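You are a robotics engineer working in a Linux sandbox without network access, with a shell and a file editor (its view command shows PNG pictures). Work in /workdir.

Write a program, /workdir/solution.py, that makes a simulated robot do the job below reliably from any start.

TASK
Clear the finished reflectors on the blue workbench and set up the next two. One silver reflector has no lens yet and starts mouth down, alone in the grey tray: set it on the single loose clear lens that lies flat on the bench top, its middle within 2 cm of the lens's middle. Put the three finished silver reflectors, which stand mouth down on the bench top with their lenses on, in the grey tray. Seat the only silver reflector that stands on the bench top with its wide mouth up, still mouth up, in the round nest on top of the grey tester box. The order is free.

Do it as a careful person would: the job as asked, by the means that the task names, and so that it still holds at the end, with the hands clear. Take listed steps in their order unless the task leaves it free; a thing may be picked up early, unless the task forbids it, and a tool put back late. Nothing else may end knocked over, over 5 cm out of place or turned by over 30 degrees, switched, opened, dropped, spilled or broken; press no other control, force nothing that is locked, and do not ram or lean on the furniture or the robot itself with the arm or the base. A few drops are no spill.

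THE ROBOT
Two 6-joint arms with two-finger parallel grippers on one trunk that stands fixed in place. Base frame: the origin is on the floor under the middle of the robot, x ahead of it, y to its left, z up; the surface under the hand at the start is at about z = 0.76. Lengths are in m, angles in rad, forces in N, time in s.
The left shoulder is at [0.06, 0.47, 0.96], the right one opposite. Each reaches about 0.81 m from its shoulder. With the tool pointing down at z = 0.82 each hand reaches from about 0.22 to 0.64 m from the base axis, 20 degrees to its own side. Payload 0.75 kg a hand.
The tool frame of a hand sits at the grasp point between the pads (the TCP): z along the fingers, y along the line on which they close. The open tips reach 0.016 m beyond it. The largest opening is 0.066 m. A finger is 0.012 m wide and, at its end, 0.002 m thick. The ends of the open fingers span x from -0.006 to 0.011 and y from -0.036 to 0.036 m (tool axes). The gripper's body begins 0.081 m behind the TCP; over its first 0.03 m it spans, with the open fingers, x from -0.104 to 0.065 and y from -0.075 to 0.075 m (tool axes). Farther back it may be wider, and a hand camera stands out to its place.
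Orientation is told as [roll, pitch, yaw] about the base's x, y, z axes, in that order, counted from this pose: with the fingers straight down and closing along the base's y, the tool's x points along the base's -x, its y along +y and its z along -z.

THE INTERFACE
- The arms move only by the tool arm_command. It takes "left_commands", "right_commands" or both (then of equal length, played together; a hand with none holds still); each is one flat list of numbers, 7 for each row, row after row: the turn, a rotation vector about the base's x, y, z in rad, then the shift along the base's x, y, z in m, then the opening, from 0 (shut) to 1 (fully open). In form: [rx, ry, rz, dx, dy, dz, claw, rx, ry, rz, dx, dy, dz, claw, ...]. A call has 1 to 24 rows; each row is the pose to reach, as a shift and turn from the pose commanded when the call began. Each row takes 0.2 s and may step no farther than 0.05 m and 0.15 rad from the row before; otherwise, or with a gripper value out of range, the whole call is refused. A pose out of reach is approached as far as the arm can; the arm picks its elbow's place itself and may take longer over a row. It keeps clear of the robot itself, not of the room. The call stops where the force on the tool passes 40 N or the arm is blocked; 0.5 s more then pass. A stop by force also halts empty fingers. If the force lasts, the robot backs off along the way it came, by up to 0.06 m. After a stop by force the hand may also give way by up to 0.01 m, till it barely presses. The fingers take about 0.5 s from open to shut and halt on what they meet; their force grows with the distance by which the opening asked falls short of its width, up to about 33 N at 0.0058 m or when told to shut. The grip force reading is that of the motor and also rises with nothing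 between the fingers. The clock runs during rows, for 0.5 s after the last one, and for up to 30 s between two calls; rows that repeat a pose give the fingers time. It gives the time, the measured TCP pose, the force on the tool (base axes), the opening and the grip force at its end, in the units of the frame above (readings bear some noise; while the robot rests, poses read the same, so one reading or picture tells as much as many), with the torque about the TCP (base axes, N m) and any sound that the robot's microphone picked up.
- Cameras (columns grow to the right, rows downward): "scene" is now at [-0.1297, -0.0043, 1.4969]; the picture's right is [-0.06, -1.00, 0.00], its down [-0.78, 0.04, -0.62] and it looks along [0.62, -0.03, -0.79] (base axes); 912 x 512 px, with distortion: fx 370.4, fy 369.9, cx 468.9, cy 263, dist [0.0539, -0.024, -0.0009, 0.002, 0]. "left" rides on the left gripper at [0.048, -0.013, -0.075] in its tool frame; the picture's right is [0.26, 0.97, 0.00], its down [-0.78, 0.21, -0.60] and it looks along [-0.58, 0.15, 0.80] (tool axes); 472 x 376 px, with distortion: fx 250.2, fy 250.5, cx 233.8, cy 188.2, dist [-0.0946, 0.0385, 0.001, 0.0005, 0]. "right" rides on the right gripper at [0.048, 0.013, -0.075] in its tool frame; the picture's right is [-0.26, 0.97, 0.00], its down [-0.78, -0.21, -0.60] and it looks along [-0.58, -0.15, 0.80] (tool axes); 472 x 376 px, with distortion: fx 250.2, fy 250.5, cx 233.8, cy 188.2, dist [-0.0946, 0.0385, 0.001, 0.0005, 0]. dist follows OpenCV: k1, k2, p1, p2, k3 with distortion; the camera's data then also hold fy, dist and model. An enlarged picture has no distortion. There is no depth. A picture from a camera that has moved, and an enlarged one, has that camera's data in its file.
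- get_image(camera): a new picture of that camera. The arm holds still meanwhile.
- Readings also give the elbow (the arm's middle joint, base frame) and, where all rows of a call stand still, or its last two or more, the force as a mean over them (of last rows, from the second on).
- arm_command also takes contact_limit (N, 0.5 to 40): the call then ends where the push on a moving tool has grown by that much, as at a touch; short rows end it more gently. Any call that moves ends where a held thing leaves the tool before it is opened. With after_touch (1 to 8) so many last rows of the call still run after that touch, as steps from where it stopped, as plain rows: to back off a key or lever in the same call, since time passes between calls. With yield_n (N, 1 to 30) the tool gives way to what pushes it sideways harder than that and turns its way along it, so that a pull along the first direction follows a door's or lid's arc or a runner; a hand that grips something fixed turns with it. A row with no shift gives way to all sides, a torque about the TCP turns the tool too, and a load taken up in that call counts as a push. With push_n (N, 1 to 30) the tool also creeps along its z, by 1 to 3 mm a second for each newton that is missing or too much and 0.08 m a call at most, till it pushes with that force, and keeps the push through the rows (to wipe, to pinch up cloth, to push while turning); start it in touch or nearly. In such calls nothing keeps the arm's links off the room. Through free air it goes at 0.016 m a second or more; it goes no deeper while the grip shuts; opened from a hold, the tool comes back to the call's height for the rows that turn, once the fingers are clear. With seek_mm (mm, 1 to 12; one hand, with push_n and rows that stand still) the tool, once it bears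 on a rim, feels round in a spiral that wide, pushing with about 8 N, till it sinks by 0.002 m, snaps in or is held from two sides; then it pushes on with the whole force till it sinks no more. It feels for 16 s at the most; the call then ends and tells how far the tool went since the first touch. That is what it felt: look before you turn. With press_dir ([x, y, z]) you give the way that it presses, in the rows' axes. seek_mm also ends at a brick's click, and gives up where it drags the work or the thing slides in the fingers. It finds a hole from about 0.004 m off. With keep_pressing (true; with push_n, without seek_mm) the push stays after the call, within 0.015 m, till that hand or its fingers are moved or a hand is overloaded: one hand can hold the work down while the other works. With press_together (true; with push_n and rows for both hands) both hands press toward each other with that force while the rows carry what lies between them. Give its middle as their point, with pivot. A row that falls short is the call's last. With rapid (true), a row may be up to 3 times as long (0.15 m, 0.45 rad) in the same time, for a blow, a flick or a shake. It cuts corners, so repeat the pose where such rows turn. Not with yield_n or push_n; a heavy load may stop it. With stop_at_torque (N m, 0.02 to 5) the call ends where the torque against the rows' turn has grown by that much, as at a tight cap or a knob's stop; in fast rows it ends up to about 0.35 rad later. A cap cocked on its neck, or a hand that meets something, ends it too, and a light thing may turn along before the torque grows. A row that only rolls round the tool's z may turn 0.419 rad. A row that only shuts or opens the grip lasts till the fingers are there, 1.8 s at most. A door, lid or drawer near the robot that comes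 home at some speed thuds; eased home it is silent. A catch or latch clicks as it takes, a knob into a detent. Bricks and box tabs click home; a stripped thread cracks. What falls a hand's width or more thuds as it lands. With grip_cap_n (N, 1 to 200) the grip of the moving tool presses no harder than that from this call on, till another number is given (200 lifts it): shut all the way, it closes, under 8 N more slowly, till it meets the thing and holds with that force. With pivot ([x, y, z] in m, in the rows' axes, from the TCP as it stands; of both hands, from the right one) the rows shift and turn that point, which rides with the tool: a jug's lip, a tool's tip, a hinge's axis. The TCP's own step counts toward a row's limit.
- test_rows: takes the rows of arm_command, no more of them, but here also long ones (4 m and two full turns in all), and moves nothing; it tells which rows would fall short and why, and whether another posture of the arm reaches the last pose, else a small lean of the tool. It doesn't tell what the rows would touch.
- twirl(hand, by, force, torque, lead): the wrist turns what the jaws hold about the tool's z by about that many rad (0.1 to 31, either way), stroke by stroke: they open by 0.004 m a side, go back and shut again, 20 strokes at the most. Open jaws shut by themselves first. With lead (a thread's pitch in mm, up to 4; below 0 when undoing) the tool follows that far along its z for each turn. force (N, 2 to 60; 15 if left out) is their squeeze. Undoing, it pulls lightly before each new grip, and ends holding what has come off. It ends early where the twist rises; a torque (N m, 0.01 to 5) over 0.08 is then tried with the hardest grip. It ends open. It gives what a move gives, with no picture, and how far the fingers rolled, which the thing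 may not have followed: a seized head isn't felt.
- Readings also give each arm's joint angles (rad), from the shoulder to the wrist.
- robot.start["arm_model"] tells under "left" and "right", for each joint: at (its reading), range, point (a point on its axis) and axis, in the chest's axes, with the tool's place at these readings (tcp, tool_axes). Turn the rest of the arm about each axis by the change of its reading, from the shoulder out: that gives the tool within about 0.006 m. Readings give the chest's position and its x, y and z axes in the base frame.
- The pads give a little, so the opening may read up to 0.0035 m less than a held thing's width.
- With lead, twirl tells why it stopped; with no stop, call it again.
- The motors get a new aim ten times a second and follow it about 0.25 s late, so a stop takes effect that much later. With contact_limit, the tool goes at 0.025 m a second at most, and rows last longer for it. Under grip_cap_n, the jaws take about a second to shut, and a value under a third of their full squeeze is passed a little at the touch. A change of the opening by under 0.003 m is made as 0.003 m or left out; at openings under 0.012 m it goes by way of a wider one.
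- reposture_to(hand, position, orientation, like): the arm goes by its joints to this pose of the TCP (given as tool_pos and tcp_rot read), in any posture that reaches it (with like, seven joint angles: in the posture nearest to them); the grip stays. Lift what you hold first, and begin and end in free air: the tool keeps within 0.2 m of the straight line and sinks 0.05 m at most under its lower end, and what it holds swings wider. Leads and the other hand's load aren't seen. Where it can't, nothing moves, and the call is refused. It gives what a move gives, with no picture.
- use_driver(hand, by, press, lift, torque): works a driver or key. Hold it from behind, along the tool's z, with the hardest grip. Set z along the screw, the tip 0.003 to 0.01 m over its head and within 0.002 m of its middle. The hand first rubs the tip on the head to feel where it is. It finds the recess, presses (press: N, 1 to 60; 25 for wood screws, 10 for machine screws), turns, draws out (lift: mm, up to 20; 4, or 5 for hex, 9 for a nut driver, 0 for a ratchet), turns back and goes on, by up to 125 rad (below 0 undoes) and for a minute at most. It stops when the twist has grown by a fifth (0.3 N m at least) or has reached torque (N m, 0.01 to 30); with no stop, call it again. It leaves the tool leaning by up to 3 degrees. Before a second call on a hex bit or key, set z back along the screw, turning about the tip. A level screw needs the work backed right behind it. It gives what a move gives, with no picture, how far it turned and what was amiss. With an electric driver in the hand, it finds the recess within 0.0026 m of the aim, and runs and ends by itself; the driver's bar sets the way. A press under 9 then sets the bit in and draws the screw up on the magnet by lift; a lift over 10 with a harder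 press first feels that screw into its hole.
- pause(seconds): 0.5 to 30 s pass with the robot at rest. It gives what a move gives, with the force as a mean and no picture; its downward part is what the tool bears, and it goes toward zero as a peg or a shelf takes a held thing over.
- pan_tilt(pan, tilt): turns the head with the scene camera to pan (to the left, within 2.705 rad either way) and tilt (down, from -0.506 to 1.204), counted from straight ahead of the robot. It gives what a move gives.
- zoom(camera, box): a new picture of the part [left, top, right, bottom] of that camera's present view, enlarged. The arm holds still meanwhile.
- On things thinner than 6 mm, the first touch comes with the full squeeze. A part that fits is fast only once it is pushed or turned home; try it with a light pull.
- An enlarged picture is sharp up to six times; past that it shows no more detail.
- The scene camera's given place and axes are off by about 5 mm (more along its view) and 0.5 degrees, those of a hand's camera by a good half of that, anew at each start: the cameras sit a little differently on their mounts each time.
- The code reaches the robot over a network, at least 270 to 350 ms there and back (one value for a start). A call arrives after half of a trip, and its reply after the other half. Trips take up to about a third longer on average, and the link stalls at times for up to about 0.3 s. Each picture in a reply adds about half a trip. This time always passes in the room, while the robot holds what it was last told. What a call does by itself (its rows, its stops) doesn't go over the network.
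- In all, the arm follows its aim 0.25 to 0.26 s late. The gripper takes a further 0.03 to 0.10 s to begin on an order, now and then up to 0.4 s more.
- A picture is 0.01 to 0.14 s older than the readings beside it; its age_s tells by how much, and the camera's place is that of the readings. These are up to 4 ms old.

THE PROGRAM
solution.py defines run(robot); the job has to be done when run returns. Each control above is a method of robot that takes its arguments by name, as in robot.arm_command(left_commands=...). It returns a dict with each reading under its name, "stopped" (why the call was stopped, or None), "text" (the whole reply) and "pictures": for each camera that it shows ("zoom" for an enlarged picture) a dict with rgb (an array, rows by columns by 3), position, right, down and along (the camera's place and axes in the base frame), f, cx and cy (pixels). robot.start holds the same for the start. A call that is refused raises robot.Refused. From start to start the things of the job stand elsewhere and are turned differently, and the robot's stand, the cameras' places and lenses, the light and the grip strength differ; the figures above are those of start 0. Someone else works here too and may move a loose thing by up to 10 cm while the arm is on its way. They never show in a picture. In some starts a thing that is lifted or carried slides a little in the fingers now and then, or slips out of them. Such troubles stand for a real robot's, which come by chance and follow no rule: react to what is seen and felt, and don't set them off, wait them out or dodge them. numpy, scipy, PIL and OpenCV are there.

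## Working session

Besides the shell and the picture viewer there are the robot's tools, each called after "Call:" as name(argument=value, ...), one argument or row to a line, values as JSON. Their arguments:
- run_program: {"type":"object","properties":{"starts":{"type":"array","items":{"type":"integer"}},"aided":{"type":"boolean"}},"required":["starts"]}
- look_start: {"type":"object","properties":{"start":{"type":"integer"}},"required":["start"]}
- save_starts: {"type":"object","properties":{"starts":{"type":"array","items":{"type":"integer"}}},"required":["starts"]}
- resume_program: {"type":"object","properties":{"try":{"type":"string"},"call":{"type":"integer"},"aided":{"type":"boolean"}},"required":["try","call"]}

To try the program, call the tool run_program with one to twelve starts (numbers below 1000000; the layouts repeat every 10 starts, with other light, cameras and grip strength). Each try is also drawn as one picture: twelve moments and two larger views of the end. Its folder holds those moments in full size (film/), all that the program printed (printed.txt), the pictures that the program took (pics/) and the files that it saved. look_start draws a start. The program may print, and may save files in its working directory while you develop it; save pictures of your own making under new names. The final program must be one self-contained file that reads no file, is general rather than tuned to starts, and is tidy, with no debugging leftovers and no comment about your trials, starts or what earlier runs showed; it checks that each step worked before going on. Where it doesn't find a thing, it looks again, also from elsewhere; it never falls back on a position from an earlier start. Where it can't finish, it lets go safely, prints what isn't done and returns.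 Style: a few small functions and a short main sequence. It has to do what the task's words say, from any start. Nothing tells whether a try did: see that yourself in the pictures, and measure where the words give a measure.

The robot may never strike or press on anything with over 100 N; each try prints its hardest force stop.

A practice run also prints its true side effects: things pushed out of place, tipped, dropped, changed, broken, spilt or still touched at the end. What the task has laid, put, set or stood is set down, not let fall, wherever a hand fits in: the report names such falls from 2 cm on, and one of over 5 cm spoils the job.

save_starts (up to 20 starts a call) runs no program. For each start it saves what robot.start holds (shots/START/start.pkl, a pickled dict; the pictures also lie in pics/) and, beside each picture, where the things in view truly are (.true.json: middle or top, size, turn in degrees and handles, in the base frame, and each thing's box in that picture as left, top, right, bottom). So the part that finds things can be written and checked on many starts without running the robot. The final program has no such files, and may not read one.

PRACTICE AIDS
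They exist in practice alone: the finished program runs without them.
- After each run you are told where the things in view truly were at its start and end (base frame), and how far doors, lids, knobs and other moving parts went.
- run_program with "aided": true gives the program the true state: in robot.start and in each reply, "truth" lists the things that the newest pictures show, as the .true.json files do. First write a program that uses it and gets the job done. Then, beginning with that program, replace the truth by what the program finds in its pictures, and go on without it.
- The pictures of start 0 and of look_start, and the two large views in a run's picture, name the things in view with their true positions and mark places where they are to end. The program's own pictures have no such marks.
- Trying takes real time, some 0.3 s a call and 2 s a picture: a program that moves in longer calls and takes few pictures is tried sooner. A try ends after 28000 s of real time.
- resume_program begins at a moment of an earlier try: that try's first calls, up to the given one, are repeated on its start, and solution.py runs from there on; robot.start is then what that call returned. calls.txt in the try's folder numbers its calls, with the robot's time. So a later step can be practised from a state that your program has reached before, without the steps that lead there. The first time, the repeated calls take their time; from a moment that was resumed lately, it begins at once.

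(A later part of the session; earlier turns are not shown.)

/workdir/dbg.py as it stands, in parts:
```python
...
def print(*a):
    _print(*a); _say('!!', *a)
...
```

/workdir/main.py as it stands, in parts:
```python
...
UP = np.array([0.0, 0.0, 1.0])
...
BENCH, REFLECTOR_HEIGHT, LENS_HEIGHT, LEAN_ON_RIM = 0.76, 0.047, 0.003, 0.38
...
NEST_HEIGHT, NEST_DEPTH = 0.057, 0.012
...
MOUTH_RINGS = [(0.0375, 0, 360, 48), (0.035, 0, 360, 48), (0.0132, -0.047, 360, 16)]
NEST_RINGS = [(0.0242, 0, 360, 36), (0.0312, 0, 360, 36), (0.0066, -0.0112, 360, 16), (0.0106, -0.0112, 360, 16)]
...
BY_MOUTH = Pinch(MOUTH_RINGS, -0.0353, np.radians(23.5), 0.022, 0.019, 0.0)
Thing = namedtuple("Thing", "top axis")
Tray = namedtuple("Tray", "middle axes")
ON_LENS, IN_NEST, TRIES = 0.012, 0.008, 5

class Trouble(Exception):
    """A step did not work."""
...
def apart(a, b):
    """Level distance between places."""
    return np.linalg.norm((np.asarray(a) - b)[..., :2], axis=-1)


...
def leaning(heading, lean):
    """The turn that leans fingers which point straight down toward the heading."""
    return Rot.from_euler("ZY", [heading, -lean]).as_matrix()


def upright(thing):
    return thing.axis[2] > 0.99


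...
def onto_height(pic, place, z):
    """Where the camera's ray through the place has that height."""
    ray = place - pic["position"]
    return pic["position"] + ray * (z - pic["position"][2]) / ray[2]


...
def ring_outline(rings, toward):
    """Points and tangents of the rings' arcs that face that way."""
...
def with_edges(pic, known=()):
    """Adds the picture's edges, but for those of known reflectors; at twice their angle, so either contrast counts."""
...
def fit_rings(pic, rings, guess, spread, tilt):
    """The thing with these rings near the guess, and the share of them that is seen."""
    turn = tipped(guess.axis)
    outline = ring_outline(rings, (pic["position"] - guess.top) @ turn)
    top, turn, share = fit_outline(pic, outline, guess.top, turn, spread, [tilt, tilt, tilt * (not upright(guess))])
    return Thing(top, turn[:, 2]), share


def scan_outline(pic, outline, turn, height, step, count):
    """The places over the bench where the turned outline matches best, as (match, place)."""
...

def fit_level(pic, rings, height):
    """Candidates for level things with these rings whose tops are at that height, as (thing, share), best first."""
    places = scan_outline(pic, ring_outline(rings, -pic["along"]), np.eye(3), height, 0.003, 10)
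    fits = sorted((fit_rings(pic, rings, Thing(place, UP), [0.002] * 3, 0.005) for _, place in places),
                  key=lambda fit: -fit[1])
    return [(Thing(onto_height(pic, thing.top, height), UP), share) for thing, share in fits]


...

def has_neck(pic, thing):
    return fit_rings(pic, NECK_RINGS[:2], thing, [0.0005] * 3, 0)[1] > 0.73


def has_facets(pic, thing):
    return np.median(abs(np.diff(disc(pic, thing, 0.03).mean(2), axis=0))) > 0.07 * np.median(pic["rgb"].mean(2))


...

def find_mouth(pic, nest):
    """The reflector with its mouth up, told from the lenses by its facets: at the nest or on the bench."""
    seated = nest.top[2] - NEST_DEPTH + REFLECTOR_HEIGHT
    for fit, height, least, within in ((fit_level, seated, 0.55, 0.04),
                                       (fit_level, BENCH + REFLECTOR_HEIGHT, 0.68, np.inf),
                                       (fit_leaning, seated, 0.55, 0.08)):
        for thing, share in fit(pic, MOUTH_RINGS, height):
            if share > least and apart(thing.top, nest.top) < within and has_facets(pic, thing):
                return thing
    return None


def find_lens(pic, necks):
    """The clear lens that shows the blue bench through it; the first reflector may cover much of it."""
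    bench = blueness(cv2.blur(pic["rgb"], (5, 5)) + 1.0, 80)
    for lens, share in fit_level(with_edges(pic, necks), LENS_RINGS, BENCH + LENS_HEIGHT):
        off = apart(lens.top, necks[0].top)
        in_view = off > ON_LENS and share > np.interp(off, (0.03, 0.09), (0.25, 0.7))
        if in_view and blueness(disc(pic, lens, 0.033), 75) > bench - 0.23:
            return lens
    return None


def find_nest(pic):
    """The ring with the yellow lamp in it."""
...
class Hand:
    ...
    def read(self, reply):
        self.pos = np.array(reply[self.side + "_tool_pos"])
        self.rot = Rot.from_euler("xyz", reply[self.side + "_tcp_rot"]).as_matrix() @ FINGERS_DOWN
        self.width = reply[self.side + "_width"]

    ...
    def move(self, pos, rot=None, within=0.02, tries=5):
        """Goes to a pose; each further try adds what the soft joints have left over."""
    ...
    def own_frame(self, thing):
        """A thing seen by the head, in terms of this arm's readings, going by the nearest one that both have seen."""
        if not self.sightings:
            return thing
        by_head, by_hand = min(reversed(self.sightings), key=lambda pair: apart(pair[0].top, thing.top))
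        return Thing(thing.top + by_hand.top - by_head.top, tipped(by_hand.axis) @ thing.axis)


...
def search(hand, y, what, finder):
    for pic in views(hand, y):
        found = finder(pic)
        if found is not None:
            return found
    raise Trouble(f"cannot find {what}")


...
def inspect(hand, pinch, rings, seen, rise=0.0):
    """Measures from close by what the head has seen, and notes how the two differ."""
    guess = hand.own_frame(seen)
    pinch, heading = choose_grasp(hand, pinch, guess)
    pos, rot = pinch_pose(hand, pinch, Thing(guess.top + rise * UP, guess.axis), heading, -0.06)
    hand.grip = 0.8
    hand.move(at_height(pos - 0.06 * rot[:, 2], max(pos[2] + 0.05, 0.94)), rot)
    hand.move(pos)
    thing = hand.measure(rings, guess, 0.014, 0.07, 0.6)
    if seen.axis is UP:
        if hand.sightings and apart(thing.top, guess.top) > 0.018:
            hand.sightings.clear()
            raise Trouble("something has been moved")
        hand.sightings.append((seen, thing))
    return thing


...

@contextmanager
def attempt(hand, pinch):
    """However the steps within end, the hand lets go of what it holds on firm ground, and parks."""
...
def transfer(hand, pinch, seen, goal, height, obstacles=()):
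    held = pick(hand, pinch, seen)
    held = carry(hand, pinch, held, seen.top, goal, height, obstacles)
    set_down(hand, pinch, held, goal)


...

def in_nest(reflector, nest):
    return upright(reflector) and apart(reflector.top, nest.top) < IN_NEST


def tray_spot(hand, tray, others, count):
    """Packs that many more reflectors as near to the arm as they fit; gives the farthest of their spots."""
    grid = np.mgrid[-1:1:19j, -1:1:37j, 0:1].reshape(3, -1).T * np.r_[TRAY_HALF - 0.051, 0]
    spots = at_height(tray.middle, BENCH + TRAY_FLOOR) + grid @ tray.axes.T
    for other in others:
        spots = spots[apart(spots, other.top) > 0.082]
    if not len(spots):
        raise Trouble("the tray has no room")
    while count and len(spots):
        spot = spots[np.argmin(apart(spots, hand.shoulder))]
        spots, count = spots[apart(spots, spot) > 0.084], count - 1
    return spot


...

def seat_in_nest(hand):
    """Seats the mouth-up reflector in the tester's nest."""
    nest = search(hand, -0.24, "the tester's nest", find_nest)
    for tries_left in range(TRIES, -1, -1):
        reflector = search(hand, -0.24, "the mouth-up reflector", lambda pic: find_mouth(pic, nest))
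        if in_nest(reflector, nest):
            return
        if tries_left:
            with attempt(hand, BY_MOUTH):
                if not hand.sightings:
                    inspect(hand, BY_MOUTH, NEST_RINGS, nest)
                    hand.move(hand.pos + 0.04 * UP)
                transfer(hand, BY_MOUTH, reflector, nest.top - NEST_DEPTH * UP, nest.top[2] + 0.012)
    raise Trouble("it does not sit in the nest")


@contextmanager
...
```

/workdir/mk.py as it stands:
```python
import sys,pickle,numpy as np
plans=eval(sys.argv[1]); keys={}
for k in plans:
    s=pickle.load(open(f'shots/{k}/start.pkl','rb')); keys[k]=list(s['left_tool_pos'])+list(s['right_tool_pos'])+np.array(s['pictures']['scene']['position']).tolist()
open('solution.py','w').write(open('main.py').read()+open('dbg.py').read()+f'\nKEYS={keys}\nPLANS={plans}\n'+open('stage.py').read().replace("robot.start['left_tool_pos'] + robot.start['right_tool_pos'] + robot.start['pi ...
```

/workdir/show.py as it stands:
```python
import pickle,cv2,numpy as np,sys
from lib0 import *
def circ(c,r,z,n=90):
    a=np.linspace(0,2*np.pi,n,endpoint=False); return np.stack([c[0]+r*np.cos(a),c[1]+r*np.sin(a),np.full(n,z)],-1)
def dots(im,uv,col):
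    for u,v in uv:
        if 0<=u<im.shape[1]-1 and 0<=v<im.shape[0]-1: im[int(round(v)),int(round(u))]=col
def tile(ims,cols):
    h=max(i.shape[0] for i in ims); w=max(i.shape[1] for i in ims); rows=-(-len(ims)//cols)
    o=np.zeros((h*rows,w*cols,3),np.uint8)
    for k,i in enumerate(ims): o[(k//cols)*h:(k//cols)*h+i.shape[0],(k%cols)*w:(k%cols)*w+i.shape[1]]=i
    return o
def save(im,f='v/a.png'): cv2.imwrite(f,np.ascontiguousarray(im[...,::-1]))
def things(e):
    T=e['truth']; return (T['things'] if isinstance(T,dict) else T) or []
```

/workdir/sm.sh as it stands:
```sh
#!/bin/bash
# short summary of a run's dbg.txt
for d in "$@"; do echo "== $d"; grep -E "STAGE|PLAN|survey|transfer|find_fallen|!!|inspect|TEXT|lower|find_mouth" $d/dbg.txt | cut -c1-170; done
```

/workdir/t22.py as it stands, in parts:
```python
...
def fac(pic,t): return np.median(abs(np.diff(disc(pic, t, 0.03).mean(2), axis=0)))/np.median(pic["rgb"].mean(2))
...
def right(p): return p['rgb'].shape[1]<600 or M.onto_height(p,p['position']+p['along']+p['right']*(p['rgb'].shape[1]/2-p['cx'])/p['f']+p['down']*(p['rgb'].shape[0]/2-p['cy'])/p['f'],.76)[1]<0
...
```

View /workdir/v/a.png

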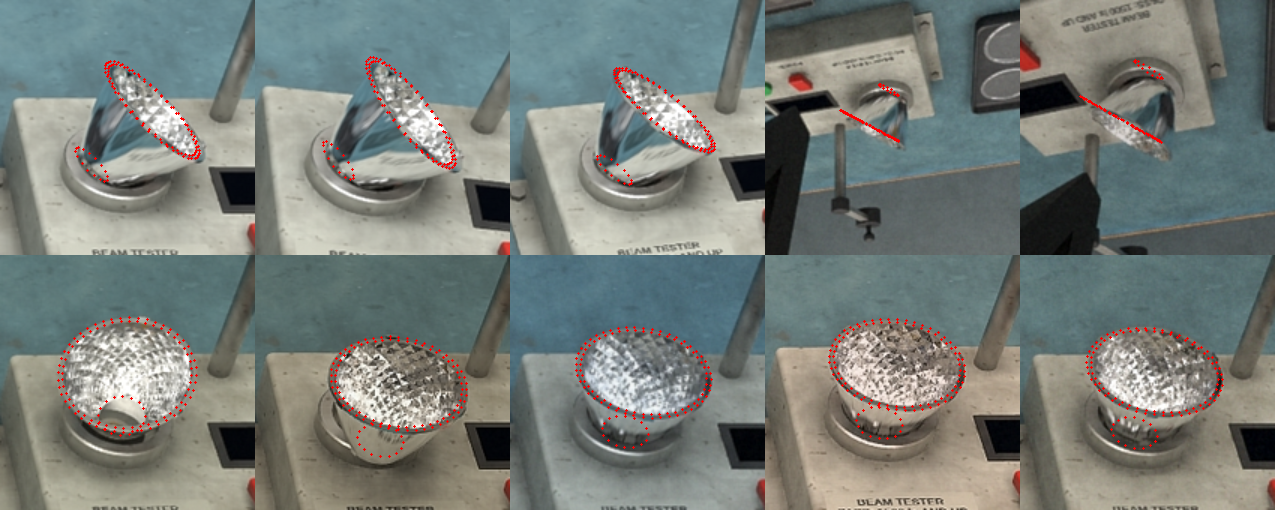

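```bash
cd /workdir && python3 - <<'EOF'
s=open('/workdir/main.py').read()
old=s[s.index('def fit_level'):s.index('def has_neck')]
new='''def ranked(pic, fits, height):
    """The fits, best first, each moved along the camera's ray till its top is at that height."""
    return [(Thing(onto_height(pic, top, height), axis), share)
            for (top, axis), share in sorted(fits, key=lambda fit: -fit[1])]


def fit_level(pic, rings, height):
    """Candidates for level things with these rings whose tops are at that height, as (thing, share)."""
    places = scan_outline(pic, ring_outline(rings, -pic["along"]), np.eye(3), height, 0.003, 10)
    fits = [fit_rings(pic, rings, Thing(place, UP), [0.002] * 3, 0.005) for _, place in places]
    return [(Thing(thing.top, UP), share) for thing, share in ranked(pic, fits, height)]


def fit_leaning(pic, rings, height):
    """Candidates for such things that lean, as they do on a rim."""
    fits = []
    for turn in all_round(LEAN_ON_RIM, 24):
        places = scan_outline(pic, ring_outline(rings, -pic["along"] @ turn), turn, height, 0.003, 3)
        fits += [fit_rings(pic, rings, Thing(place, turn[:, 2]), [0.002, 0.002, 0.004], 0.06) for _, place in places]
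    return ranked(pic, fits, height)


def fit_at_nest(pic, nest):
    """Candidates for a mouth-up reflector that sits or leans in the nest."""
    floor = nest.top - NEST_DEPTH * UP
    axes = [turn[:, 2] for turn in all_round(0, 1) + all_round(0.35, 8) + all_round(0.7, 12)]
    fits = [fit_rings(pic, MOUTH_RINGS, Thing(floor + REFLECTOR_HEIGHT * axis, axis), [0.008, 0.008, 0.002], 0.1)
            for axis in axes]
    return ranked(pic, fits, floor[2] + REFLECTOR_HEIGHT)


'''
s=s.replace(old,new)
old=s[s.index('def find_mouth'):s.index('def find_lens')]
new='''def find_mouth(pic, nest):
    """The reflector with its mouth up, told from the lenses by its facets: at the nest or on the bench."""
    for fits, least in ((fit_at_nest(pic, nest), 0.55), (fit_level(pic, MOUTH_RINGS, BENCH + REFLECTOR_HEIGHT), 0.68)):
        for thing, share in fits:
            if share > least and has_facets(pic, thing):
                return thing
    return None


'''
s=s.replace(old,new)
s=s.replace('''def upright(thing):''','''def all_round(lean, count):
    return [leaning(heading, lean) for heading in np.linspace(0, 2 * np.pi, count, endpoint=False)]


def upright(thing):''')
s=s.replace('''    """Measures from close by what the head has seen, and notes how the two differ."""''','''    """Measures from close by what the head has seen. If that stands level, notes how head and hand differ."""''')
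open('/workdir/main.py','w').write(s)
EOF
cat > t23.py <<'EOF'
import pickle,sys,glob,numpy as np, main as M
from main import *
from multiprocessing import Pool
from t22 import right,fac
def job(d):
    SC=[p for p in pickle.load(open(f'{d}/scenes.pkl','rb'))[0] if right(p) and p['rgb'].shape[1]>600]
    if not SC: return d+' -'
    nest=find_nest(with_edges(SC[0])); o=d[5:]
    for p in [SC[0]]+SC[2:3]+SC[3:][-1:]:
        t=find_mouth(with_edges(p),nest)
        o+=' | None' if t is None else f' | {np.round((t.top-nest.top)*1e3)} tilt {np.degrees(np.arccos(min(1,t.axis[2]))):.1f} f{fac(p,t):.2f} {in_nest(t,nest)}'
    return o
if __name__=='__main__':
    with Pool(2) as P:
        for r in P.imap(job,sys.argv[1:]): print(r,flush=True)
EOF
python3 t23.py runs/012_* runs/014_* runs/016_start1[567]; awk 'length>120' main.py
```

```text
012_start62 | [-137.   29.  -10.] tilt 0.0 f0.22 False | [ 2. -1. 35.] tilt 1.1 f0.18 True
012_start700 | [-184.   39.  -10.] tilt 0.0 f0.21 False | [ 0. -0. 35.] tilt 0.9 f0.18 True
012_start7311 | [-165.   57.  -10.] tilt 0.0 f0.21 False | [-0. -2. 35.] tilt 3.0 f0.18 True
012_start90905 | [-205.   31.  -10.] tilt 0.0 f0.14 False | [-1.  0. 35.] tilt 1.2 f0.11 True
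014_start131 | [-167.   57.  -10.] tilt 0.0 f0.16 False | [-1. -0. 35.] tilt 1.5 f0.13 True
014_start20 | [-185.   38.  -10.] tilt 0.0 f0.17 False | [-0.  1. 35.] tilt 2.2 f0.17 True
014_start242 | [-134.   27.  -10.] tilt 0.0 f0.16 False | [ 0. -0. 35.] tilt 1.6 f0.15 True
014_start353 | [-174.   71.  -10.] tilt 0.0 f0.25 False | [ 2. -2. 35.] tilt 2.5 f0.20 True
014_start464 | [-227.   55.  -10.] tilt 0.0 f0.17 False | [ 3. -1. 35.] tilt 0.6 f0.16 True
014_start5023 | [-171.   69.  -10.] tilt 0.0 f0.22 False | [ 2. -0. 35.] tilt 1.2 f0.16 True
014_start575 | [-207.   32.  -10.] tilt 0.0 f0.23 False | [ 1.  1. 35.] tilt 0.9 f0.17 True
014_start6148 | [-122.   83.  -10.] tilt 0.0 f0.13 False | [ 1.  2. 35.] tilt 1.9 f0.13 True
014_start686 | [-139.   84.  -10.] tilt 0.0 f0.17 False | [ 1.  0. 35.] tilt 2.1 f0.13 True
014_start797 | [-138.   38.  -10.] tilt 0.0 f0.19 False | [ 0.  1. 35.] tilt 1.7 f0.16 True
014_start808 | [-119.   82.  -10.] tilt 0.0 f0.14 False | [ 0.  1. 35.] tilt 2.0 f0.11 True
014_start919 | [-267.   36.  -10.] tilt 0.0 f0.21 False | [-1.  0. 35.] tilt 0.3 f0.19 True
016_start15 | [-208.   30.  -10.] tilt 0.0 f0.18 False | [-3.  4. 35.] tilt 20.4 f0.16 False | [ 2.  0. 35.] tilt 1.7 f0.13 True
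016_start16 | [-139.   84.  -10.] tilt 0.0 f0.13 False | [  5. -12.  35.] tilt 36.4 f0.09 False | [  3. -15.  35.] tilt 36.2 f0.09 False
016_start17 | [-140.   39.  -10.] tilt 0.0 f0.25 False | [-10.  -3.  35.] tilt 3.1 f0.20 False | [ 0.  1. 35.] tilt 3.2 f0.18 True
```

```bash
cd /workdir && cp main.py main_v8.py && python3 mk.py "{15:('nest',[('goal',0,(0.014,0.0))]),16:('nest',[('goal',0,(0.0,0.02))]),18:('nest',[('goal',0,(0.0,-0.02))]),19:('nest',[('goal',0,(-0.016,0.008))])}" && python3 -c "import solution"
```

```text
(no output)
```

Call:
run_program(
  starts=[15,16,18,19],
  aided=true,
)

```text
start 15: the program ran to its end; ended at 153 s after 127 calls; force stops 0; side effects: none; picture: runs/017_start15/film.png
truly, at the start (base frame, m): reflector middle [0.578, 0.067, 0.787], turned -61.0 degrees; unbagged clear lens middle [0.465, 0.085, 0.761], turned -90.0 degrees; finished reflector middle [0.385, 0.165, 0.786], turned -90.0 degrees; grey work tray top [0.62, 0.07, 0.764], turned -88.0 degrees; finished reflector middle [0.45, 0.255, 0.786], turned -50.0 degrees; finished reflector middle [0.345, 0.265, 0.786], turned -10.0 degrees; reflector middle [0.383, -0.274, 0.783], turned 81.0 degrees; tester nest top [0.59, -0.305, 0.805], turned -90.0 degrees; bagged clear lens middle [0.391, -0.095, 0.774], turned -5.0 degrees; bagged clear lens middle [0.388, -0.096, 0.772], turned -22.0 degrees; clear lens middle [0.385, 0.165, 0.761], turned -90.0 degrees; bagged clear lens middle [0.386, -0.093, 0.769], turned -39.0 degrees; bagged clear lens middle [0.383, -0.095, 0.767], turned -56.0 degrees; bagged clear lens middle [0.381, -0.092, 0.764], turned -73.0 degrees; bagged clear lens middle [0.379, -0.093, 0.762], turned -90.0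 degrees; lens bag middle [0.404, -0.084, 0.77]
truly, at the end (base frame, m): reflector middle [0.578, 0.067, 0.787], turned -61.0 degrees; unbagged clear lens middle [0.465, 0.085, 0.761], turned -90.0 degrees; finished reflector middle [0.385, 0.165, 0.786], turned -90.0 degrees; grey work tray top [0.62, 0.07, 0.764], turned -88.0 degrees; finished reflector middle [0.45, 0.255, 0.786], turned -50.0 degrees; finished reflector middle [0.345, 0.265, 0.786], turned -10.0 degrees; reflector middle [0.592, -0.305, 0.828], turned 166.0 degrees; tester nest top [0.59, -0.305, 0.805], turned -90.0 degrees; front flap of the packing carton middle [0.397, 0.449, 0.899], turned to 35.0 degrees (shut -90.0, open 120.0); rubber stamp middle [0.335, -0.495, 0.799], turned -90.0 degrees; felt polishing stick middle [0.29, 0.437, 0.77], turned -88.0 degrees; ink pad middle [0.405, -0.395, 0.768], turned -90.0 degrees; count button middle [0.408, -0.562, 0.799], slid to -0.0 (shut 0.0, open 0.003); right flap of the packing carton middle [0.565, 0.36, 0.905], turned to 30.0 degrees (shut -90.0, open 120.0); clear lens middle [0.345, 0.265, 0.761], turned -10.0 degrees; sponge middle [0.325, 0.57, 0.771]
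truly, parts that move: front flap of the packing carton turns from -90 (shut) to 120 (open) degrees: 35 at the start, 35 to 35 on the way, 35 at the end; right flap of the packing carton turns from -90 (shut) to 120 (open) degrees: 30 at the start, 30 to 30 on the way, 30 at the end; count button slides from 0 (shut) to 3 (open) mm: -0 at the start, -0 to -0 on the way, -0 at the end; power switch turns from -12 (shut) to 12 (open) degrees: -12 at the start, -12 to -12 on the way, -12 at the end; test button slides from 0 (shut) to 3 (open) mm: -0 at the start, -0 to -0 on the way, -0 at the end; sensor arm turns from 0 (shut) to 120 (open) degrees: 120 at the start, 120 to 120 on the way, 120 at the end; left flap of the packing carton turns from -90 (shut) to 120 (open) degrees: 25 at the start, 25 to 25 on the way, 25 at the end

start 16: the program ran to its end; ended at 160 s after 131 calls; force stops 0; side effects: none; picture: runs/017_start16/film.png
truly, at the start (base frame, m): reflector middle [0.578, 0.067, 0.787], turned -61.0 degrees; unbagged clear lens middle [0.446, 0.057, 0.761], turned 155.0 degrees; finished reflector middle [0.385, 0.165, 0.786], turned -90.0 degrees; grey work tray top [0.62, 0.07, 0.764], turned -88.0 degrees; finished reflector middle [0.45, 0.255, 0.786], turned -50.0 degrees; finished reflector middle [0.345, 0.265, 0.786], turned -10.0 degrees; reflector middle [0.45, -0.221, 0.783], turned -99.0 degrees; tester nest top [0.59, -0.305, 0.805], turned -90.0 degrees; bagged clear lens middle [0.391, -0.095, 0.774], turned -5.0 degrees; bagged clear lens middle [0.388, -0.096, 0.772], turned -22.0 degrees; bagged clear lens middle [0.386, -0.093, 0.769], turned -39.0 degrees; bagged clear lens middle [0.383, -0.095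, 0.767], turned -56.0 degrees; bagged clear lens middle [0.381, -0.092, 0.764], turned -73.0 degrees; bagged clear lens middle [0.379, -0.093, 0.762], turned -90.0 degrees; lens bag middle [0.404, -0.084, 0.77]; clear lens middle [0.385, 0.165, 0.761], turned -90.0 degrees
truly, at the end (base frame, m): reflector middle [0.578, 0.067, 0.787], turned -61.0 degrees; unbagged clear lens middle [0.446, 0.057, 0.761], turned 155.0 degrees; finished reflector middle [0.385, 0.165, 0.786], turned -90.0 degrees; grey work tray top [0.62, 0.07, 0.764], turned -88.0 degrees; finished reflector middle [0.45, 0.255, 0.786], turned -50.0 degrees; finished reflector middle [0.345, 0.265, 0.786], turned -10.0 degrees; reflector middle [0.588, -0.305, 0.828], turned -91.0 degrees; tester nest top [0.59, -0.305, 0.805], turned -90.0 degrees; front flap of the packing carton middle [0.397, 0.449, 0.899], turned to 35.0 degrees (shut -90.0, open 120.0); rubber stamp middle [0.335, -0.495, 0.799], turned -90.0 degrees; felt polishing stick middle [0.29, 0.437, 0.77], turned -88.0 degrees; ink pad middle [0.405, -0.395, 0.768], turned -90.0 degrees; count button middle [0.408, -0.562, 0.799], slid to -0.0 (shut 0.0, open 0.003); clear lens middle [0.345, 0.265, 0.761], turned -10.0 degrees; right flap of the packing carton middle [0.565, 0.36, 0.905], turned to 30.0 degrees (shut -90.0, open 120.0); sponge middle [0.325, 0.57, 0.771]
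truly, parts that move: front flap of the packing carton turns from -90 (shut) to 120 (open) degrees: 35 at the start, 35 to 35 on the way, 35 at the end; right flap of the packing carton turns from -90 (shut) to 120 (open) degrees: 30 at the start, 30 to 30 on the way, 30 at the end; count button slides from 0 (shut) to 3 (open) mm: -0 at the start, -0 to -0 on the way, -0 at the end; power switch turns from -12 (shut) to 12 (open) degrees: -12 at the start, -12 to -12 on the way, -12 at the end; test button slides from 0 (shut) to 3 (open) mm: -0 at the start, -0 to -0 on the way, -0 at the end; sensor arm turns from 0 (shut) to 120 (open) degrees: 120 at the start, 120 to 120 on the way, 120 at the end

start 18: the program ran to its end; ended at 165 s after 136 calls; force stops 0; side effects: none; picture: runs/017_start18/film.png
truly, at the start (base frame, m): reflector middle [0.578, 0.067, 0.787], turned -61.0 degrees; unbagged clear lens middle [0.456, 0.065, 0.761], turned -3.0 degrees; finished reflector middle [0.385, 0.165, 0.786], turned -90.0 degrees; grey work tray top [0.62, 0.07, 0.764], turned -88.0 degrees; finished reflector middle [0.45, 0.255, 0.786], turned -50.0 degrees; finished reflector middle [0.345, 0.265, 0.786], turned -10.0 degrees; reflector middle [0.47, -0.222, 0.783], turned 78.0 degrees; tester nest top [0.59, -0.305, 0.805], turned -90.0 degrees; clear lens middle [0.385, 0.165, 0.761], turned -90.0 degrees; clear lens middle [0.345, 0.265, 0.761], turned -10.0 degrees; clear lens middle [0.45, 0.255, 0.761], turned -50.0 degrees; bagged clear lens middle [0.391, -0.095, 0.774], turned -5.0 degrees; bagged clear lens middle [0.388, -0.096, 0.772], turned -22.0 degrees; bagged clear lens middle [0.386, -0.093, 0.769], turned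 -39.0 degrees; bagged clear lens middle [0.383, -0.095, 0.767], turned -56.0 degrees; bagged clear lens middle [0.381, -0.092, 0.764], turned -73.0 degrees
truly, at the end (base frame, m): reflector middle [0.578, 0.067, 0.787], turned -61.0 degrees; unbagged clear lens middle [0.456, 0.065, 0.761], turned -3.0 degrees; finished reflector middle [0.385, 0.165, 0.786], turned -90.0 degrees; grey work tray top [0.62, 0.07, 0.764], turned -88.0 degrees; finished reflector middle [0.45, 0.255, 0.786], turned -50.0 degrees; finished reflector middle [0.345, 0.265, 0.786], turned -10.0 degrees; reflector middle [0.589, -0.304, 0.828], turned 93.0 degrees; tester nest top [0.59, -0.305, 0.805], turned -90.0 degrees; front flap of the packing carton middle [0.397, 0.449, 0.899], turned to 35.0 degrees (shut -90.0, open 120.0); rubber stamp middle [0.335, -0.495, 0.799], turned -90.0 degrees; felt polishing stick middle [0.29, 0.437, 0.77], turned -88.0 degrees; ink pad middle [0.405, -0.395, 0.768], turned -90.0 degrees; count button middle [0.408, -0.562, 0.799], slid to -0.0 (shut 0.0, open 0.003); right flap of the packing carton middle [0.565, 0.36, 0.905], turned to 30.0 degrees (shut -90.0, open 120.0); sponge middle [0.325, 0.57, 0.771]; clear lens middle [0.345, 0.265, 0.761], turned -10.0 degrees
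truly, parts that move: front flap of the packing carton turns from -90 (shut) to 120 (open) degrees: 35 at the start, 35 to 35 on the way, 35 at the end; right flap of the packing carton turns from -90 (shut) to 120 (open) degrees: 30 at the start, 30 to 30 on the way, 30 at the end; count button slides from 0 (shut) to 3 (open) mm: -0 at the start, -0 to -0 on the way, -0 at the end; power switch turns from -12 (shut) to 12 (open) degrees: -12 at the start, -12 to -12 on the way, -12 at the end; test button slides from 0 (shut) to 3 (open) mm: -0 at the start, -0 to -0 on the way, -0 at the end; sensor arm turns from 0 (shut) to 120 (open) degrees: 120 at the start, 120 to 120 on the way, 120 at the end

start 19: the program ran to its end; ended at 100 s after 79 calls; force stops 0; side effects: none; picture: runs/017_start19/film.png
truly, at the start (base frame, m): reflector middle [0.578, 0.067, 0.787], turned -61.0 degrees; unbagged clear lens middle [0.387, 0.062, 0.761], turned 37.0 degrees; finished reflector middle [0.385, 0.165, 0.786], turned -90.0 degrees; grey work tray top [0.62, 0.07, 0.764], turned -88.0 degrees; finished reflector middle [0.45, 0.255, 0.786], turned -50.0 degrees; finished reflector middle [0.345, 0.265, 0.786], turned -10.0 degrees; reflector middle [0.321, -0.268, 0.783], turned -32.0 degrees; tester nest top [0.59, -0.305, 0.805], turned -90.0 degrees; bagged clear lens middle [0.391, -0.095, 0.774], turned -5.0 degrees; bagged clear lens middle [0.388, -0.096, 0.772], turned -22.0 degrees; bagged clear lens middle [0.386, -0.093, 0.769], turned -39.0 degrees; bagged clear lens middle [0.383, -0.095, 0.767], turned -56.0 degrees; bagged clear lens middle [0.381, -0.092, 0.764], turned -73.0 degrees; lens bag middle [0.404,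 -0.084, 0.77]; bagged clear lens middle [0.379, -0.093, 0.762], turned -90.0 degrees; front flap of the packing carton middle [0.397, 0.449, 0.899], turned to 35.0 degrees (shut -90.0, open 120.0)
truly, at the end (base frame, m): reflector middle [0.578, 0.067, 0.787], turned -61.0 degrees; unbagged clear lens middle [0.387, 0.062, 0.761], turned 37.0 degrees; finished reflector middle [0.385, 0.165, 0.786], turned -90.0 degrees; grey work tray top [0.62, 0.07, 0.764], turned -88.0 degrees; finished reflector middle [0.45, 0.255, 0.786], turned -50.0 degrees; finished reflector middle [0.345, 0.265, 0.786], turned -10.0 degrees; reflector middle [0.571, -0.296, 0.84], turned -15.0 degrees; tester nest top [0.59, -0.305, 0.805], turned -90.0 degrees; front flap of the packing carton middle [0.397, 0.449, 0.899], turned to 35.0 degrees (shut -90.0, open 120.0); rubber stamp middle [0.335, -0.495, 0.799], turned -90.0 degrees; felt polishing stick middle [0.29, 0.437, 0.77], turned -88.0 degrees; ink pad middle [0.405, -0.395, 0.768], turned -90.0 degrees; count button middle [0.408, -0.562, 0.799], slid to -0.0 (shut 0.0, open 0.003); right flap of the packing carton middle [0.565, 0.36, 0.905], turned to 30.0 degrees (shut -90.0, open 120.0); clear lens middle [0.345, 0.265, 0.761], turned -10.0 degrees; sponge middle [0.325, 0.57, 0.771]
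truly, parts that move: front flap of the packing carton turns from -90 (shut) to 120 (open) degrees: 35 at the start, 35 to 35 on the way, 35 at the end; count button slides from 0 (shut) to 3 (open) mm: -0 at the start, -0 to -0 on the way, -0 at the end; right flap of the packing carton turns from -90 (shut) to 120 (open) degrees: 30 at the start, 30 to 30 on the way, 30 at the end; power switch turns from -12 (shut) to 12 (open) degrees: -12 at the start, -12 to -12 on the way, -12 at the end; test button slides from 0 (shut) to 3 (open) mm: -0 at the start, -0 to -0 on the way, -0 at the end; sensor arm turns from 0 (shut) to 120 (open) degrees: 120 at the start, 120 to 120 on the way, 120 at the end
```

```bash
cd /workdir && bash sm.sh runs/017_start19 runs/017_start16 | cut -c1-130; python3 - <<'EOF'
s=open('/workdir/main.py').read()
old=s[s.index('def in_nest'):s.index('def tray_spot')]
new='''def in_nest(hand, reflector, nest):
    """To the head, one that stands on the nest's near edge looks seated too, so the hand's camera must agree."""
    if not upright(reflector) or apart(reflector.top, nest.top) > IN_NEST:
        return False
    return apart(inspect(hand, BY_MOUTH, MOUTH_RINGS, reflector).top, hand.own_frame(nest).top) < IN_NEST


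'''
s=s.replace(old,new)
old=s[s.index('def seat_in_nest'):s.index('@contextmanager\ndef reported')]
new='''def seat_in_nest(hand):
    """Seats the mouth-up reflector in the tester's nest."""
    nest = search(hand, -0.24, "the tester's nest", find_nest)
    for _ in range(TRIES + 1):
        reflector = search(hand, -0.24, "the mouth-up reflector", lambda pic: find_mouth(pic, nest))
        with attempt(hand, BY_MOUTH):
            if in_nest(hand, reflector, nest):
                return
            if not hand.sightings:
                inspect(hand, BY_MOUTH, NEST_RINGS, nest)
                hand.move(hand.pos + 0.04 * UP)
            transfer(hand, BY_MOUTH, reflector, nest.top - NEST_DEPTH * UP, nest.top[2] + 0.012)
    raise Trouble("it has not been seen to sit in the nest")


'''
s=s.replace(old,new)
s=s.replace("ON_LENS, IN_NEST, TRIES = 0.012, 0.008, 5","ON_LENS, IN_NEST, TRIES = 0.012, 0.01, 5")
open('/workdir/main.py','w').write(s)
EOF
cp main.py main_v9.py && python3 mk.py "{19:('nest',[('goal',0,(-0.016,0.008))]),3:('nest',[]),4:('nest',[])}" && python3 -c "import solution"
```

```text
== runs/017_start19
PLAN 19 ('nest', [('goal', 0, (-0.016, 0.008))])
find_mouth 327.0 -262.5 807.0
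inspect call 25 at 598.9 -301.4 817.0 offset -11.5 -11.3 -4.7
STAGE ('goal', 0, (-0.016, 0.008))
inspect call 31 at 327.0 -262.5 807.0 offset -7.7 -17.0 -0.8
lower True call 63 at 542.0 -289.3 855.9 f [7.8, 5.6, 15.4]
transfer call 63 327.0 -262.5 807.0 -> 582.9 -293.4 805.0
find_mouth 593.0 -298.5 852.0 ax [-0.03  0.04  1.  ]
== runs/017_start16
PLAN 16 ('nest', [('goal', 0, (0.0, 0.02))])
find_mouth 443.5 -214.8 807.0
inspect call 25 at 581.9 -298.4 817.0 offset 6.0 -12.0 -2.1
STAGE ('goal', 0, (0.0, 0.02))
inspect call 30 at 443.5 -214.8 807.0 offset 5.1 -11.9 -0.3
lower True call 62 at 560.0 -272.0 859.5 f [3.5, 3.7, 12.2]
transfer call 62 443.5 -214.8 807.0 -> 581.9 -278.4 805.0
find_mouth 585.4 -309.2 852.0 ax [ 0.04 -0.43  0.9 ]
inspect call 80 at 585.4 -309.2 852.0 ax [ 0.04 -0.43  0.9 ] offset 3.9 -7.8 0.9
lower True call 114 at 559.9 -292.1 846.6 f [7.1, 4.8, 14.2]
transfer call 114 585.4 -309.2 852.0 ax [ 0.04 -0.43  0.9 ] -> 581.9 -298.4 805.0
find_mouth 580.3 -297.9 852.0 ax [ 0.02 -0.01  1.  ]
```

Call:
run_program(
  starts=[19,3,4],
  aided=true,
)

```text
start 19: the program ran to its end; ended at 201 s after 159 calls; force stops 0; side effects: none; picture: runs/018_start19/film.png
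truly, at the start (base frame, m): reflector middle [0.578, 0.067, 0.787], turned -61.0 degrees; unbagged clear lens middle [0.387, 0.062, 0.761], turned 37.0 degrees; finished reflector middle [0.385, 0.165, 0.786], turned -90.0 degrees; grey work tray top [0.62, 0.07, 0.764], turned -88.0 degrees; finished reflector middle [0.45, 0.255, 0.786], turned -50.0 degrees; finished reflector middle [0.345, 0.265, 0.786], turned -10.0 degrees; reflector middle [0.321, -0.268, 0.783], turned -32.0 degrees; tester nest top [0.59, -0.305, 0.805], turned -90.0 degrees; bagged clear lens middle [0.391, -0.095, 0.774], turned -5.0 degrees; bagged clear lens middle [0.388, -0.096, 0.772], turned -22.0 degrees; bagged clear lens middle [0.386, -0.093, 0.769], turned -39.0 degrees; bagged clear lens middle [0.383, -0.095, 0.767], turned -56.0 degrees; bagged clear lens middle [0.381, -0.092, 0.764], turned -73.0 degrees; lens bag middle [0.404, -0.084, 0.77]; bagged clear lens middle [0.379, -0.093, 0.762], turned -90.0 degrees; front flap of the packing carton middle [0.397, 0.449, 0.899], turned to 35.0 degrees (shut -90.0, open 120.0)
truly, at the end (base frame, m): reflector middle [0.578, 0.067, 0.787], turned -61.0 degrees; unbagged clear lens middle [0.387, 0.062, 0.761], turned 37.0 degrees; finished reflector middle [0.385, 0.165, 0.786], turned -90.0 degrees; grey work tray top [0.62, 0.07, 0.764], turned -88.0 degrees; finished reflector middle [0.45, 0.255, 0.786], turned -50.0 degrees; finished reflector middle [0.345, 0.265, 0.786], turned -10.0 degrees; reflector middle [0.589, -0.306, 0.828], turned -10.0 degrees; tester nest top [0.59, -0.305, 0.805], turned -90.0 degrees; front flap of the packing carton middle [0.397, 0.449, 0.899], turned to 35.0 degrees (shut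 -90.0, open 120.0); rubber stamp middle [0.335, -0.495, 0.799], turned -90.0 degrees; felt polishing stick middle [0.29, 0.437, 0.77], turned -88.0 degrees; ink pad middle [0.405, -0.395, 0.768], turned -90.0 degrees; count button middle [0.408, -0.562, 0.799], slid to -0.0 (shut 0.0, open 0.003); right flap of the packing carton middle [0.565, 0.36, 0.905], turned to 30.0 degrees (shut -90.0, open 120.0); clear lens middle [0.345, 0.265, 0.761], turned -10.0 degrees; sponge middle [0.325, 0.57, 0.771]
truly, parts that move: front flap of the packing carton turns from -90 (shut) to 120 (open) degrees: 35 at the start, 35 to 35 on the way, 35 at the end; count button slides from 0 (shut) to 3 (open) mm: -0 at the start, -0 to -0 on the way, -0 at the end; right flap of the packing carton turns from -90 (shut) to 120 (open) degrees: 30 at the start, 30 to 30 on the way, 30 at the end; power switch turns from -12 (shut) to 12 (open) degrees: -12 at the start, -12 to -12 on the way, -12 at the end; test button slides from 0 (shut) to 3 (open) mm: -0 at the start, -0 to -0 on the way, -0 at the end; sensor arm turns from 0 (shut) to 120 (open) degrees: 120 at the start, 120 to 120 on the way, 120 at the end

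start 3: the program ran to its end; ended at 122 s after 96 calls; force stops 0; side effects: none; picture: runs/018_start3/film.png
truly, at the start (base frame, m): reflector middle [0.578, 0.067, 0.787], turned -61.0 degrees; unbagged clear lens middle [0.429, 0.064, 0.761], turned 90.0 degrees; finished reflector middle [0.385, 0.165, 0.786], turned -90.0 degrees; grey work tray top [0.62, 0.07, 0.764], turned -88.0 degrees; finished reflector middle [0.45, 0.255, 0.786], turned -50.0 degrees; finished reflector middle [0.345, 0.265, 0.786], turned -10.0 degrees; reflector middle [0.417, -0.235, 0.783], turned 160.0 degrees; tester nest top [0.59, -0.305, 0.805], turned -90.0 degrees; bagged clear lens middle [0.391, -0.095, 0.774], turned -5.0 degrees; bagged clear lens middle [0.388, -0.096, 0.772], turned -22.0 degrees; bagged clear lens middle [0.386, -0.093, 0.769], turned -39.0 degrees; bagged clear lens middle [0.383, -0.095, 0.767], turned -56.0 degrees; bagged clear lens middle [0.381, -0.092, 0.764], turned -73.0 degrees; bagged clear lens middle [0.379, -0.093, 0.762], turned -90.0 degrees; lens bag middle [0.404, -0.084, 0.77]; front flap of the packing carton middle [0.397, 0.448, 0.899], turned to 35.0 degrees (shut -90.0, open 120.0)
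truly, at the end (base frame, m): reflector middle [0.578, 0.067, 0.787], turned -61.0 degrees; unbagged clear lens middle [0.429, 0.064, 0.761], turned 90.0 degrees; finished reflector middle [0.385, 0.165, 0.786], turned -90.0 degrees; grey work tray top [0.62, 0.07, 0.764], turned -88.0 degrees; finished reflector middle [0.45, 0.255, 0.786], turned -50.0 degrees; finished reflector middle [0.345, 0.265, 0.786], turned -10.0 degrees; reflector middle [0.591, -0.305, 0.828], turned 157.0 degrees; tester nest top [0.59, -0.305, 0.805], turned -90.0 degrees; front flap of the packing carton middle [0.397, 0.448, 0.899], turned to 35.0 degrees (shut -90.0, open 120.0); rubber stamp middle [0.335, -0.495, 0.799], turned -90.0 degrees; felt polishing stick middle [0.29, 0.437, 0.77], turned -88.0 degrees; ink pad middle [0.405, -0.395, 0.768], turned -90.0 degrees; right flap of the packing carton middle [0.566, 0.36, 0.905], turned to 30.0 degrees (shut -90.0, open 120.0); count button middle [0.408, -0.562, 0.799], slid to -0.0 (shut 0.0, open 0.003); clear lens middle [0.345, 0.265, 0.761], turned -10.0 degrees; sponge middle [0.325, 0.57, 0.771]
truly, parts that move: front flap of the packing carton turns from -90 (shut) to 120 (open) degrees: 35 at the start, 35 to 35 on the way, 35 at the end; right flap of the packing carton turns from -90 (shut) to 120 (open) degrees: 30 at the start, 30 to 30 on the way, 30 at the end; count button slides from 0 (shut) to 3 (open) mm: -0 at the start, -0 to -0 on the way, -0 at the end; power switch turns from -12 (shut) to 12 (open) degrees: -12 at the start, -12 to -12 on the way, -12 at the end; test button slides from 0 (shut) to 3 (open) mm: -0 at the start, -0 to -0 on the way, -0 at the end; sensor arm turns from 0 (shut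) to 120 (open) degrees: 120 at the start, 120 to 120 on the way, 120 at the end; left flap of the packing carton turns from -90 (shut) to 120 (open) degrees: 25 at the start, 25 to 25 on the way, 25 at the end

start 4: the program ran to its end; ended at 126 s after 96 calls; force stops 0; side effects: none; picture: runs/018_start4/film.png
truly, at the start (base frame, m): reflector middle [0.578, 0.067, 0.787], turned -61.0 degrees; unbagged clear lens middle [0.44, 0.063, 0.761], turned 67.0 degrees; finished reflector middle [0.385, 0.165, 0.786], turned -90.0 degrees; grey work tray top [0.62, 0.07, 0.764], turned -88.0 degrees; finished reflector middle [0.45, 0.255, 0.786], turned -50.0 degrees; finished reflector middle [0.345, 0.265, 0.786], turned -10.0 degrees; reflector middle [0.363, -0.249, 0.783], turned 51.0 degrees; tester nest top [0.59, -0.305, 0.805], turned -90.0 degrees; clear lens middle [0.345, 0.265, 0.761], turned -10.0 degrees; clear lens middle [0.385, 0.165, 0.761], turned -90.0 degrees; front flap of the packing carton middle [0.397, 0.449, 0.899], turned to 35.0 degrees (shut -90.0, open 120.0); clear lens middle [0.45, 0.255, 0.761], turned -50.0 degrees; right flap of the packing carton middle [0.565, 0.36, 0.905], turned to 30.0 degrees (shut -90.0, open 120.0); bagged clear lens middle [0.391, -0.095, 0.774], turned -5.0 degrees; bagged clear lens middle [0.388, -0.096, 0.772], turned -22.0 degrees; bagged clear lens middle [0.386, -0.093, 0.769], turned -39.0 degrees
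truly, at the end (base frame, m): reflector middle [0.578, 0.067, 0.787], turned -61.0 degrees; unbagged clear lens middle [0.44, 0.063, 0.761], turned 67.0 degrees; finished reflector middle [0.385, 0.165, 0.786], turned -90.0 degrees; grey work tray top [0.62, 0.07, 0.764], turned -88.0 degrees; finished reflector middle [0.45, 0.255, 0.786], turned -50.0 degrees; finished reflector middle [0.345, 0.265, 0.786], turned -10.0 degrees; reflector middle [0.59, -0.306, 0.828], turned 38.0 degrees; tester nest top [0.59, -0.305, 0.805], turned -90.0 degrees; front flap of the packing carton middle [0.397, 0.449, 0.899], turned to 35.0 degrees (shut -90.0, open 120.0); rubber stamp middle [0.335, -0.495, 0.799], turned -90.0 degrees; felt polishing stick middle [0.29, 0.437, 0.77], turned -88.0 degrees; ink pad middle [0.405, -0.395, 0.768], turned -90.0 degrees; count button middle [0.408, -0.562, 0.799], slid to -0.0 (shut 0.0, open 0.003); right flap of the packing carton middle [0.565, 0.36, 0.905], turned to 30.0 degrees (shut -90.0, open 120.0); clear lens middle [0.345, 0.265, 0.761], turned -10.0 degrees; sponge middle [0.325, 0.57, 0.771]
truly, parts that move: front flap of the packing carton turns from -90 (shut) to 120 (open) degrees: 35 at the start, 35 to 35 on the way, 35 at the end; right flap of the packing carton turns from -90 (shut) to 120 (open) degrees: 30 at the start, 30 to 30 on the way, 30 at the end; count button slides from 0 (shut) to 3 (open) mm: -0 at the start, -0 to -0 on the way, -0 at the end; power switch turns from -12 (shut) to 12 (open) degrees: -12 at the start, -12 to -12 on the way, -12 at the end; test button slides from 0 (shut) to 3 (open) mm: -0 at the start, -0 to -0 on the way, -0 at the end; sensor arm turns from 0 (shut) to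 120 (open) degrees: 120 at the start, 120 to 120 on the way, 120 at the end
```

```bash
cd /workdir; for d in runs/018_start19 runs/018_start3 runs/018_start4; do echo == $d; grep -B1 -E "^inspect" $d/dbg.txt | grep -v '^--' | cut -c1-130; done; python3 - <<'EOF'
import re,glob,numpy as np
# how the hand's view of the seated reflector differs from its view of the nest
for d in sorted(glob.glob('/workdir/runs/018_start*')):
    L=[l for l in open(d+'/dbg.txt') if l.startswith('inspect')]
    P=[]
    for l in L:
        a=np.array(l.split(' at ')[1].split()[:3],float); o=np.array(l.split('offset')[1].split(),float); P.append(a+o)
    print(d[-8:],[np.round(p-P[0],1).tolist() for p in P[2:]])
EOF
```

```text
== runs/018_start19
   fit#6 share 0.96 d -11.2 -11.3 -4.8 axis [ 1.6 -0.5]
inspect call 25 at 598.8 -301.6 817.0 offset -11.2 -11.3 -4.8
   fit#7 share 0.78 d 3.8 -5.4 3.9 axis [1.2 0.5]
inspect call 31 at 326.9 -262.6 807.0 offset -7.4 -16.7 -1.0
   fit#12 share 0.80 d -13.9 6.9 13.1 axis [ 2.2 -0.7]
inspect call 88 at 596.3 -298.6 852.0 ax [-0.01  0.02  1.  ] offset -25.2 -4.4 8.3
   fit#13 share 0.83 d -13.8 6.6 13.4 axis [ 2.  -0.8]
inspect call 93 at 596.3 -298.6 852.0 ax [-0.01  0.02  1.  ] offset -25.0 -4.6 8.6
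   fit#18 share 0.81 d -0.6 0.4 0.9 axis [ 1.9 -1.1]
inspect call 146 at 597.4 -302.6 852.0 ax [-0.02  0.    1.  ] offset -11.8 -10.9 -3.9
== runs/018_start3
   fit#6 share 0.97 d -2.0 22.5 7.2 axis [-3.9  1.4]
inspect call 25 at 598.4 -316.3 817.0 offset -2.0 22.5 7.2
   fit#7 share 0.83 d 1.0 7.2 -2.1 axis [-3.5 -0.5]
inspect call 29 at 422.2 -244.7 807.0 offset -0.9 29.6 5.1
   fit#12 share 0.81 d -2.6 3.6 3.4 axis [-3.9  1. ]
inspect call 83 at 599.8 -316.8 852.0 ax [-0.03  0.03  1.  ] offset -4.6 26.1 10.6
== runs/018_start4
   fit#6 share 0.98 d 4.0 5.8 6.3 axis [-2.9  0.2]
inspect call 25 at 590.3 -301.2 817.0 offset 4.0 5.8 6.3
   fit#7 share 0.82 d -3.3 5.4 -3.5 axis [-2.3 -1.4]
inspect call 30 at 363.2 -244.7 807.0 offset 0.7 11.2 2.8
   fit#12 share 0.81 d -1.6 1.4 1.8 axis [-3.  -0.3]
inspect call 84 at 589.8 -302.5 852.0 ax [-0.04 -0.05  1.  ] offset 2.4 7.2 8.1
_start19 [[-16.5, 9.9, 48.1], [-16.3, 9.7, 48.4], [-2.0, -0.6, 35.9]]
8_start3 [[-1.2, 3.1, 38.4]]
8_start4 [[-2.1, 0.1, 36.8]]
```

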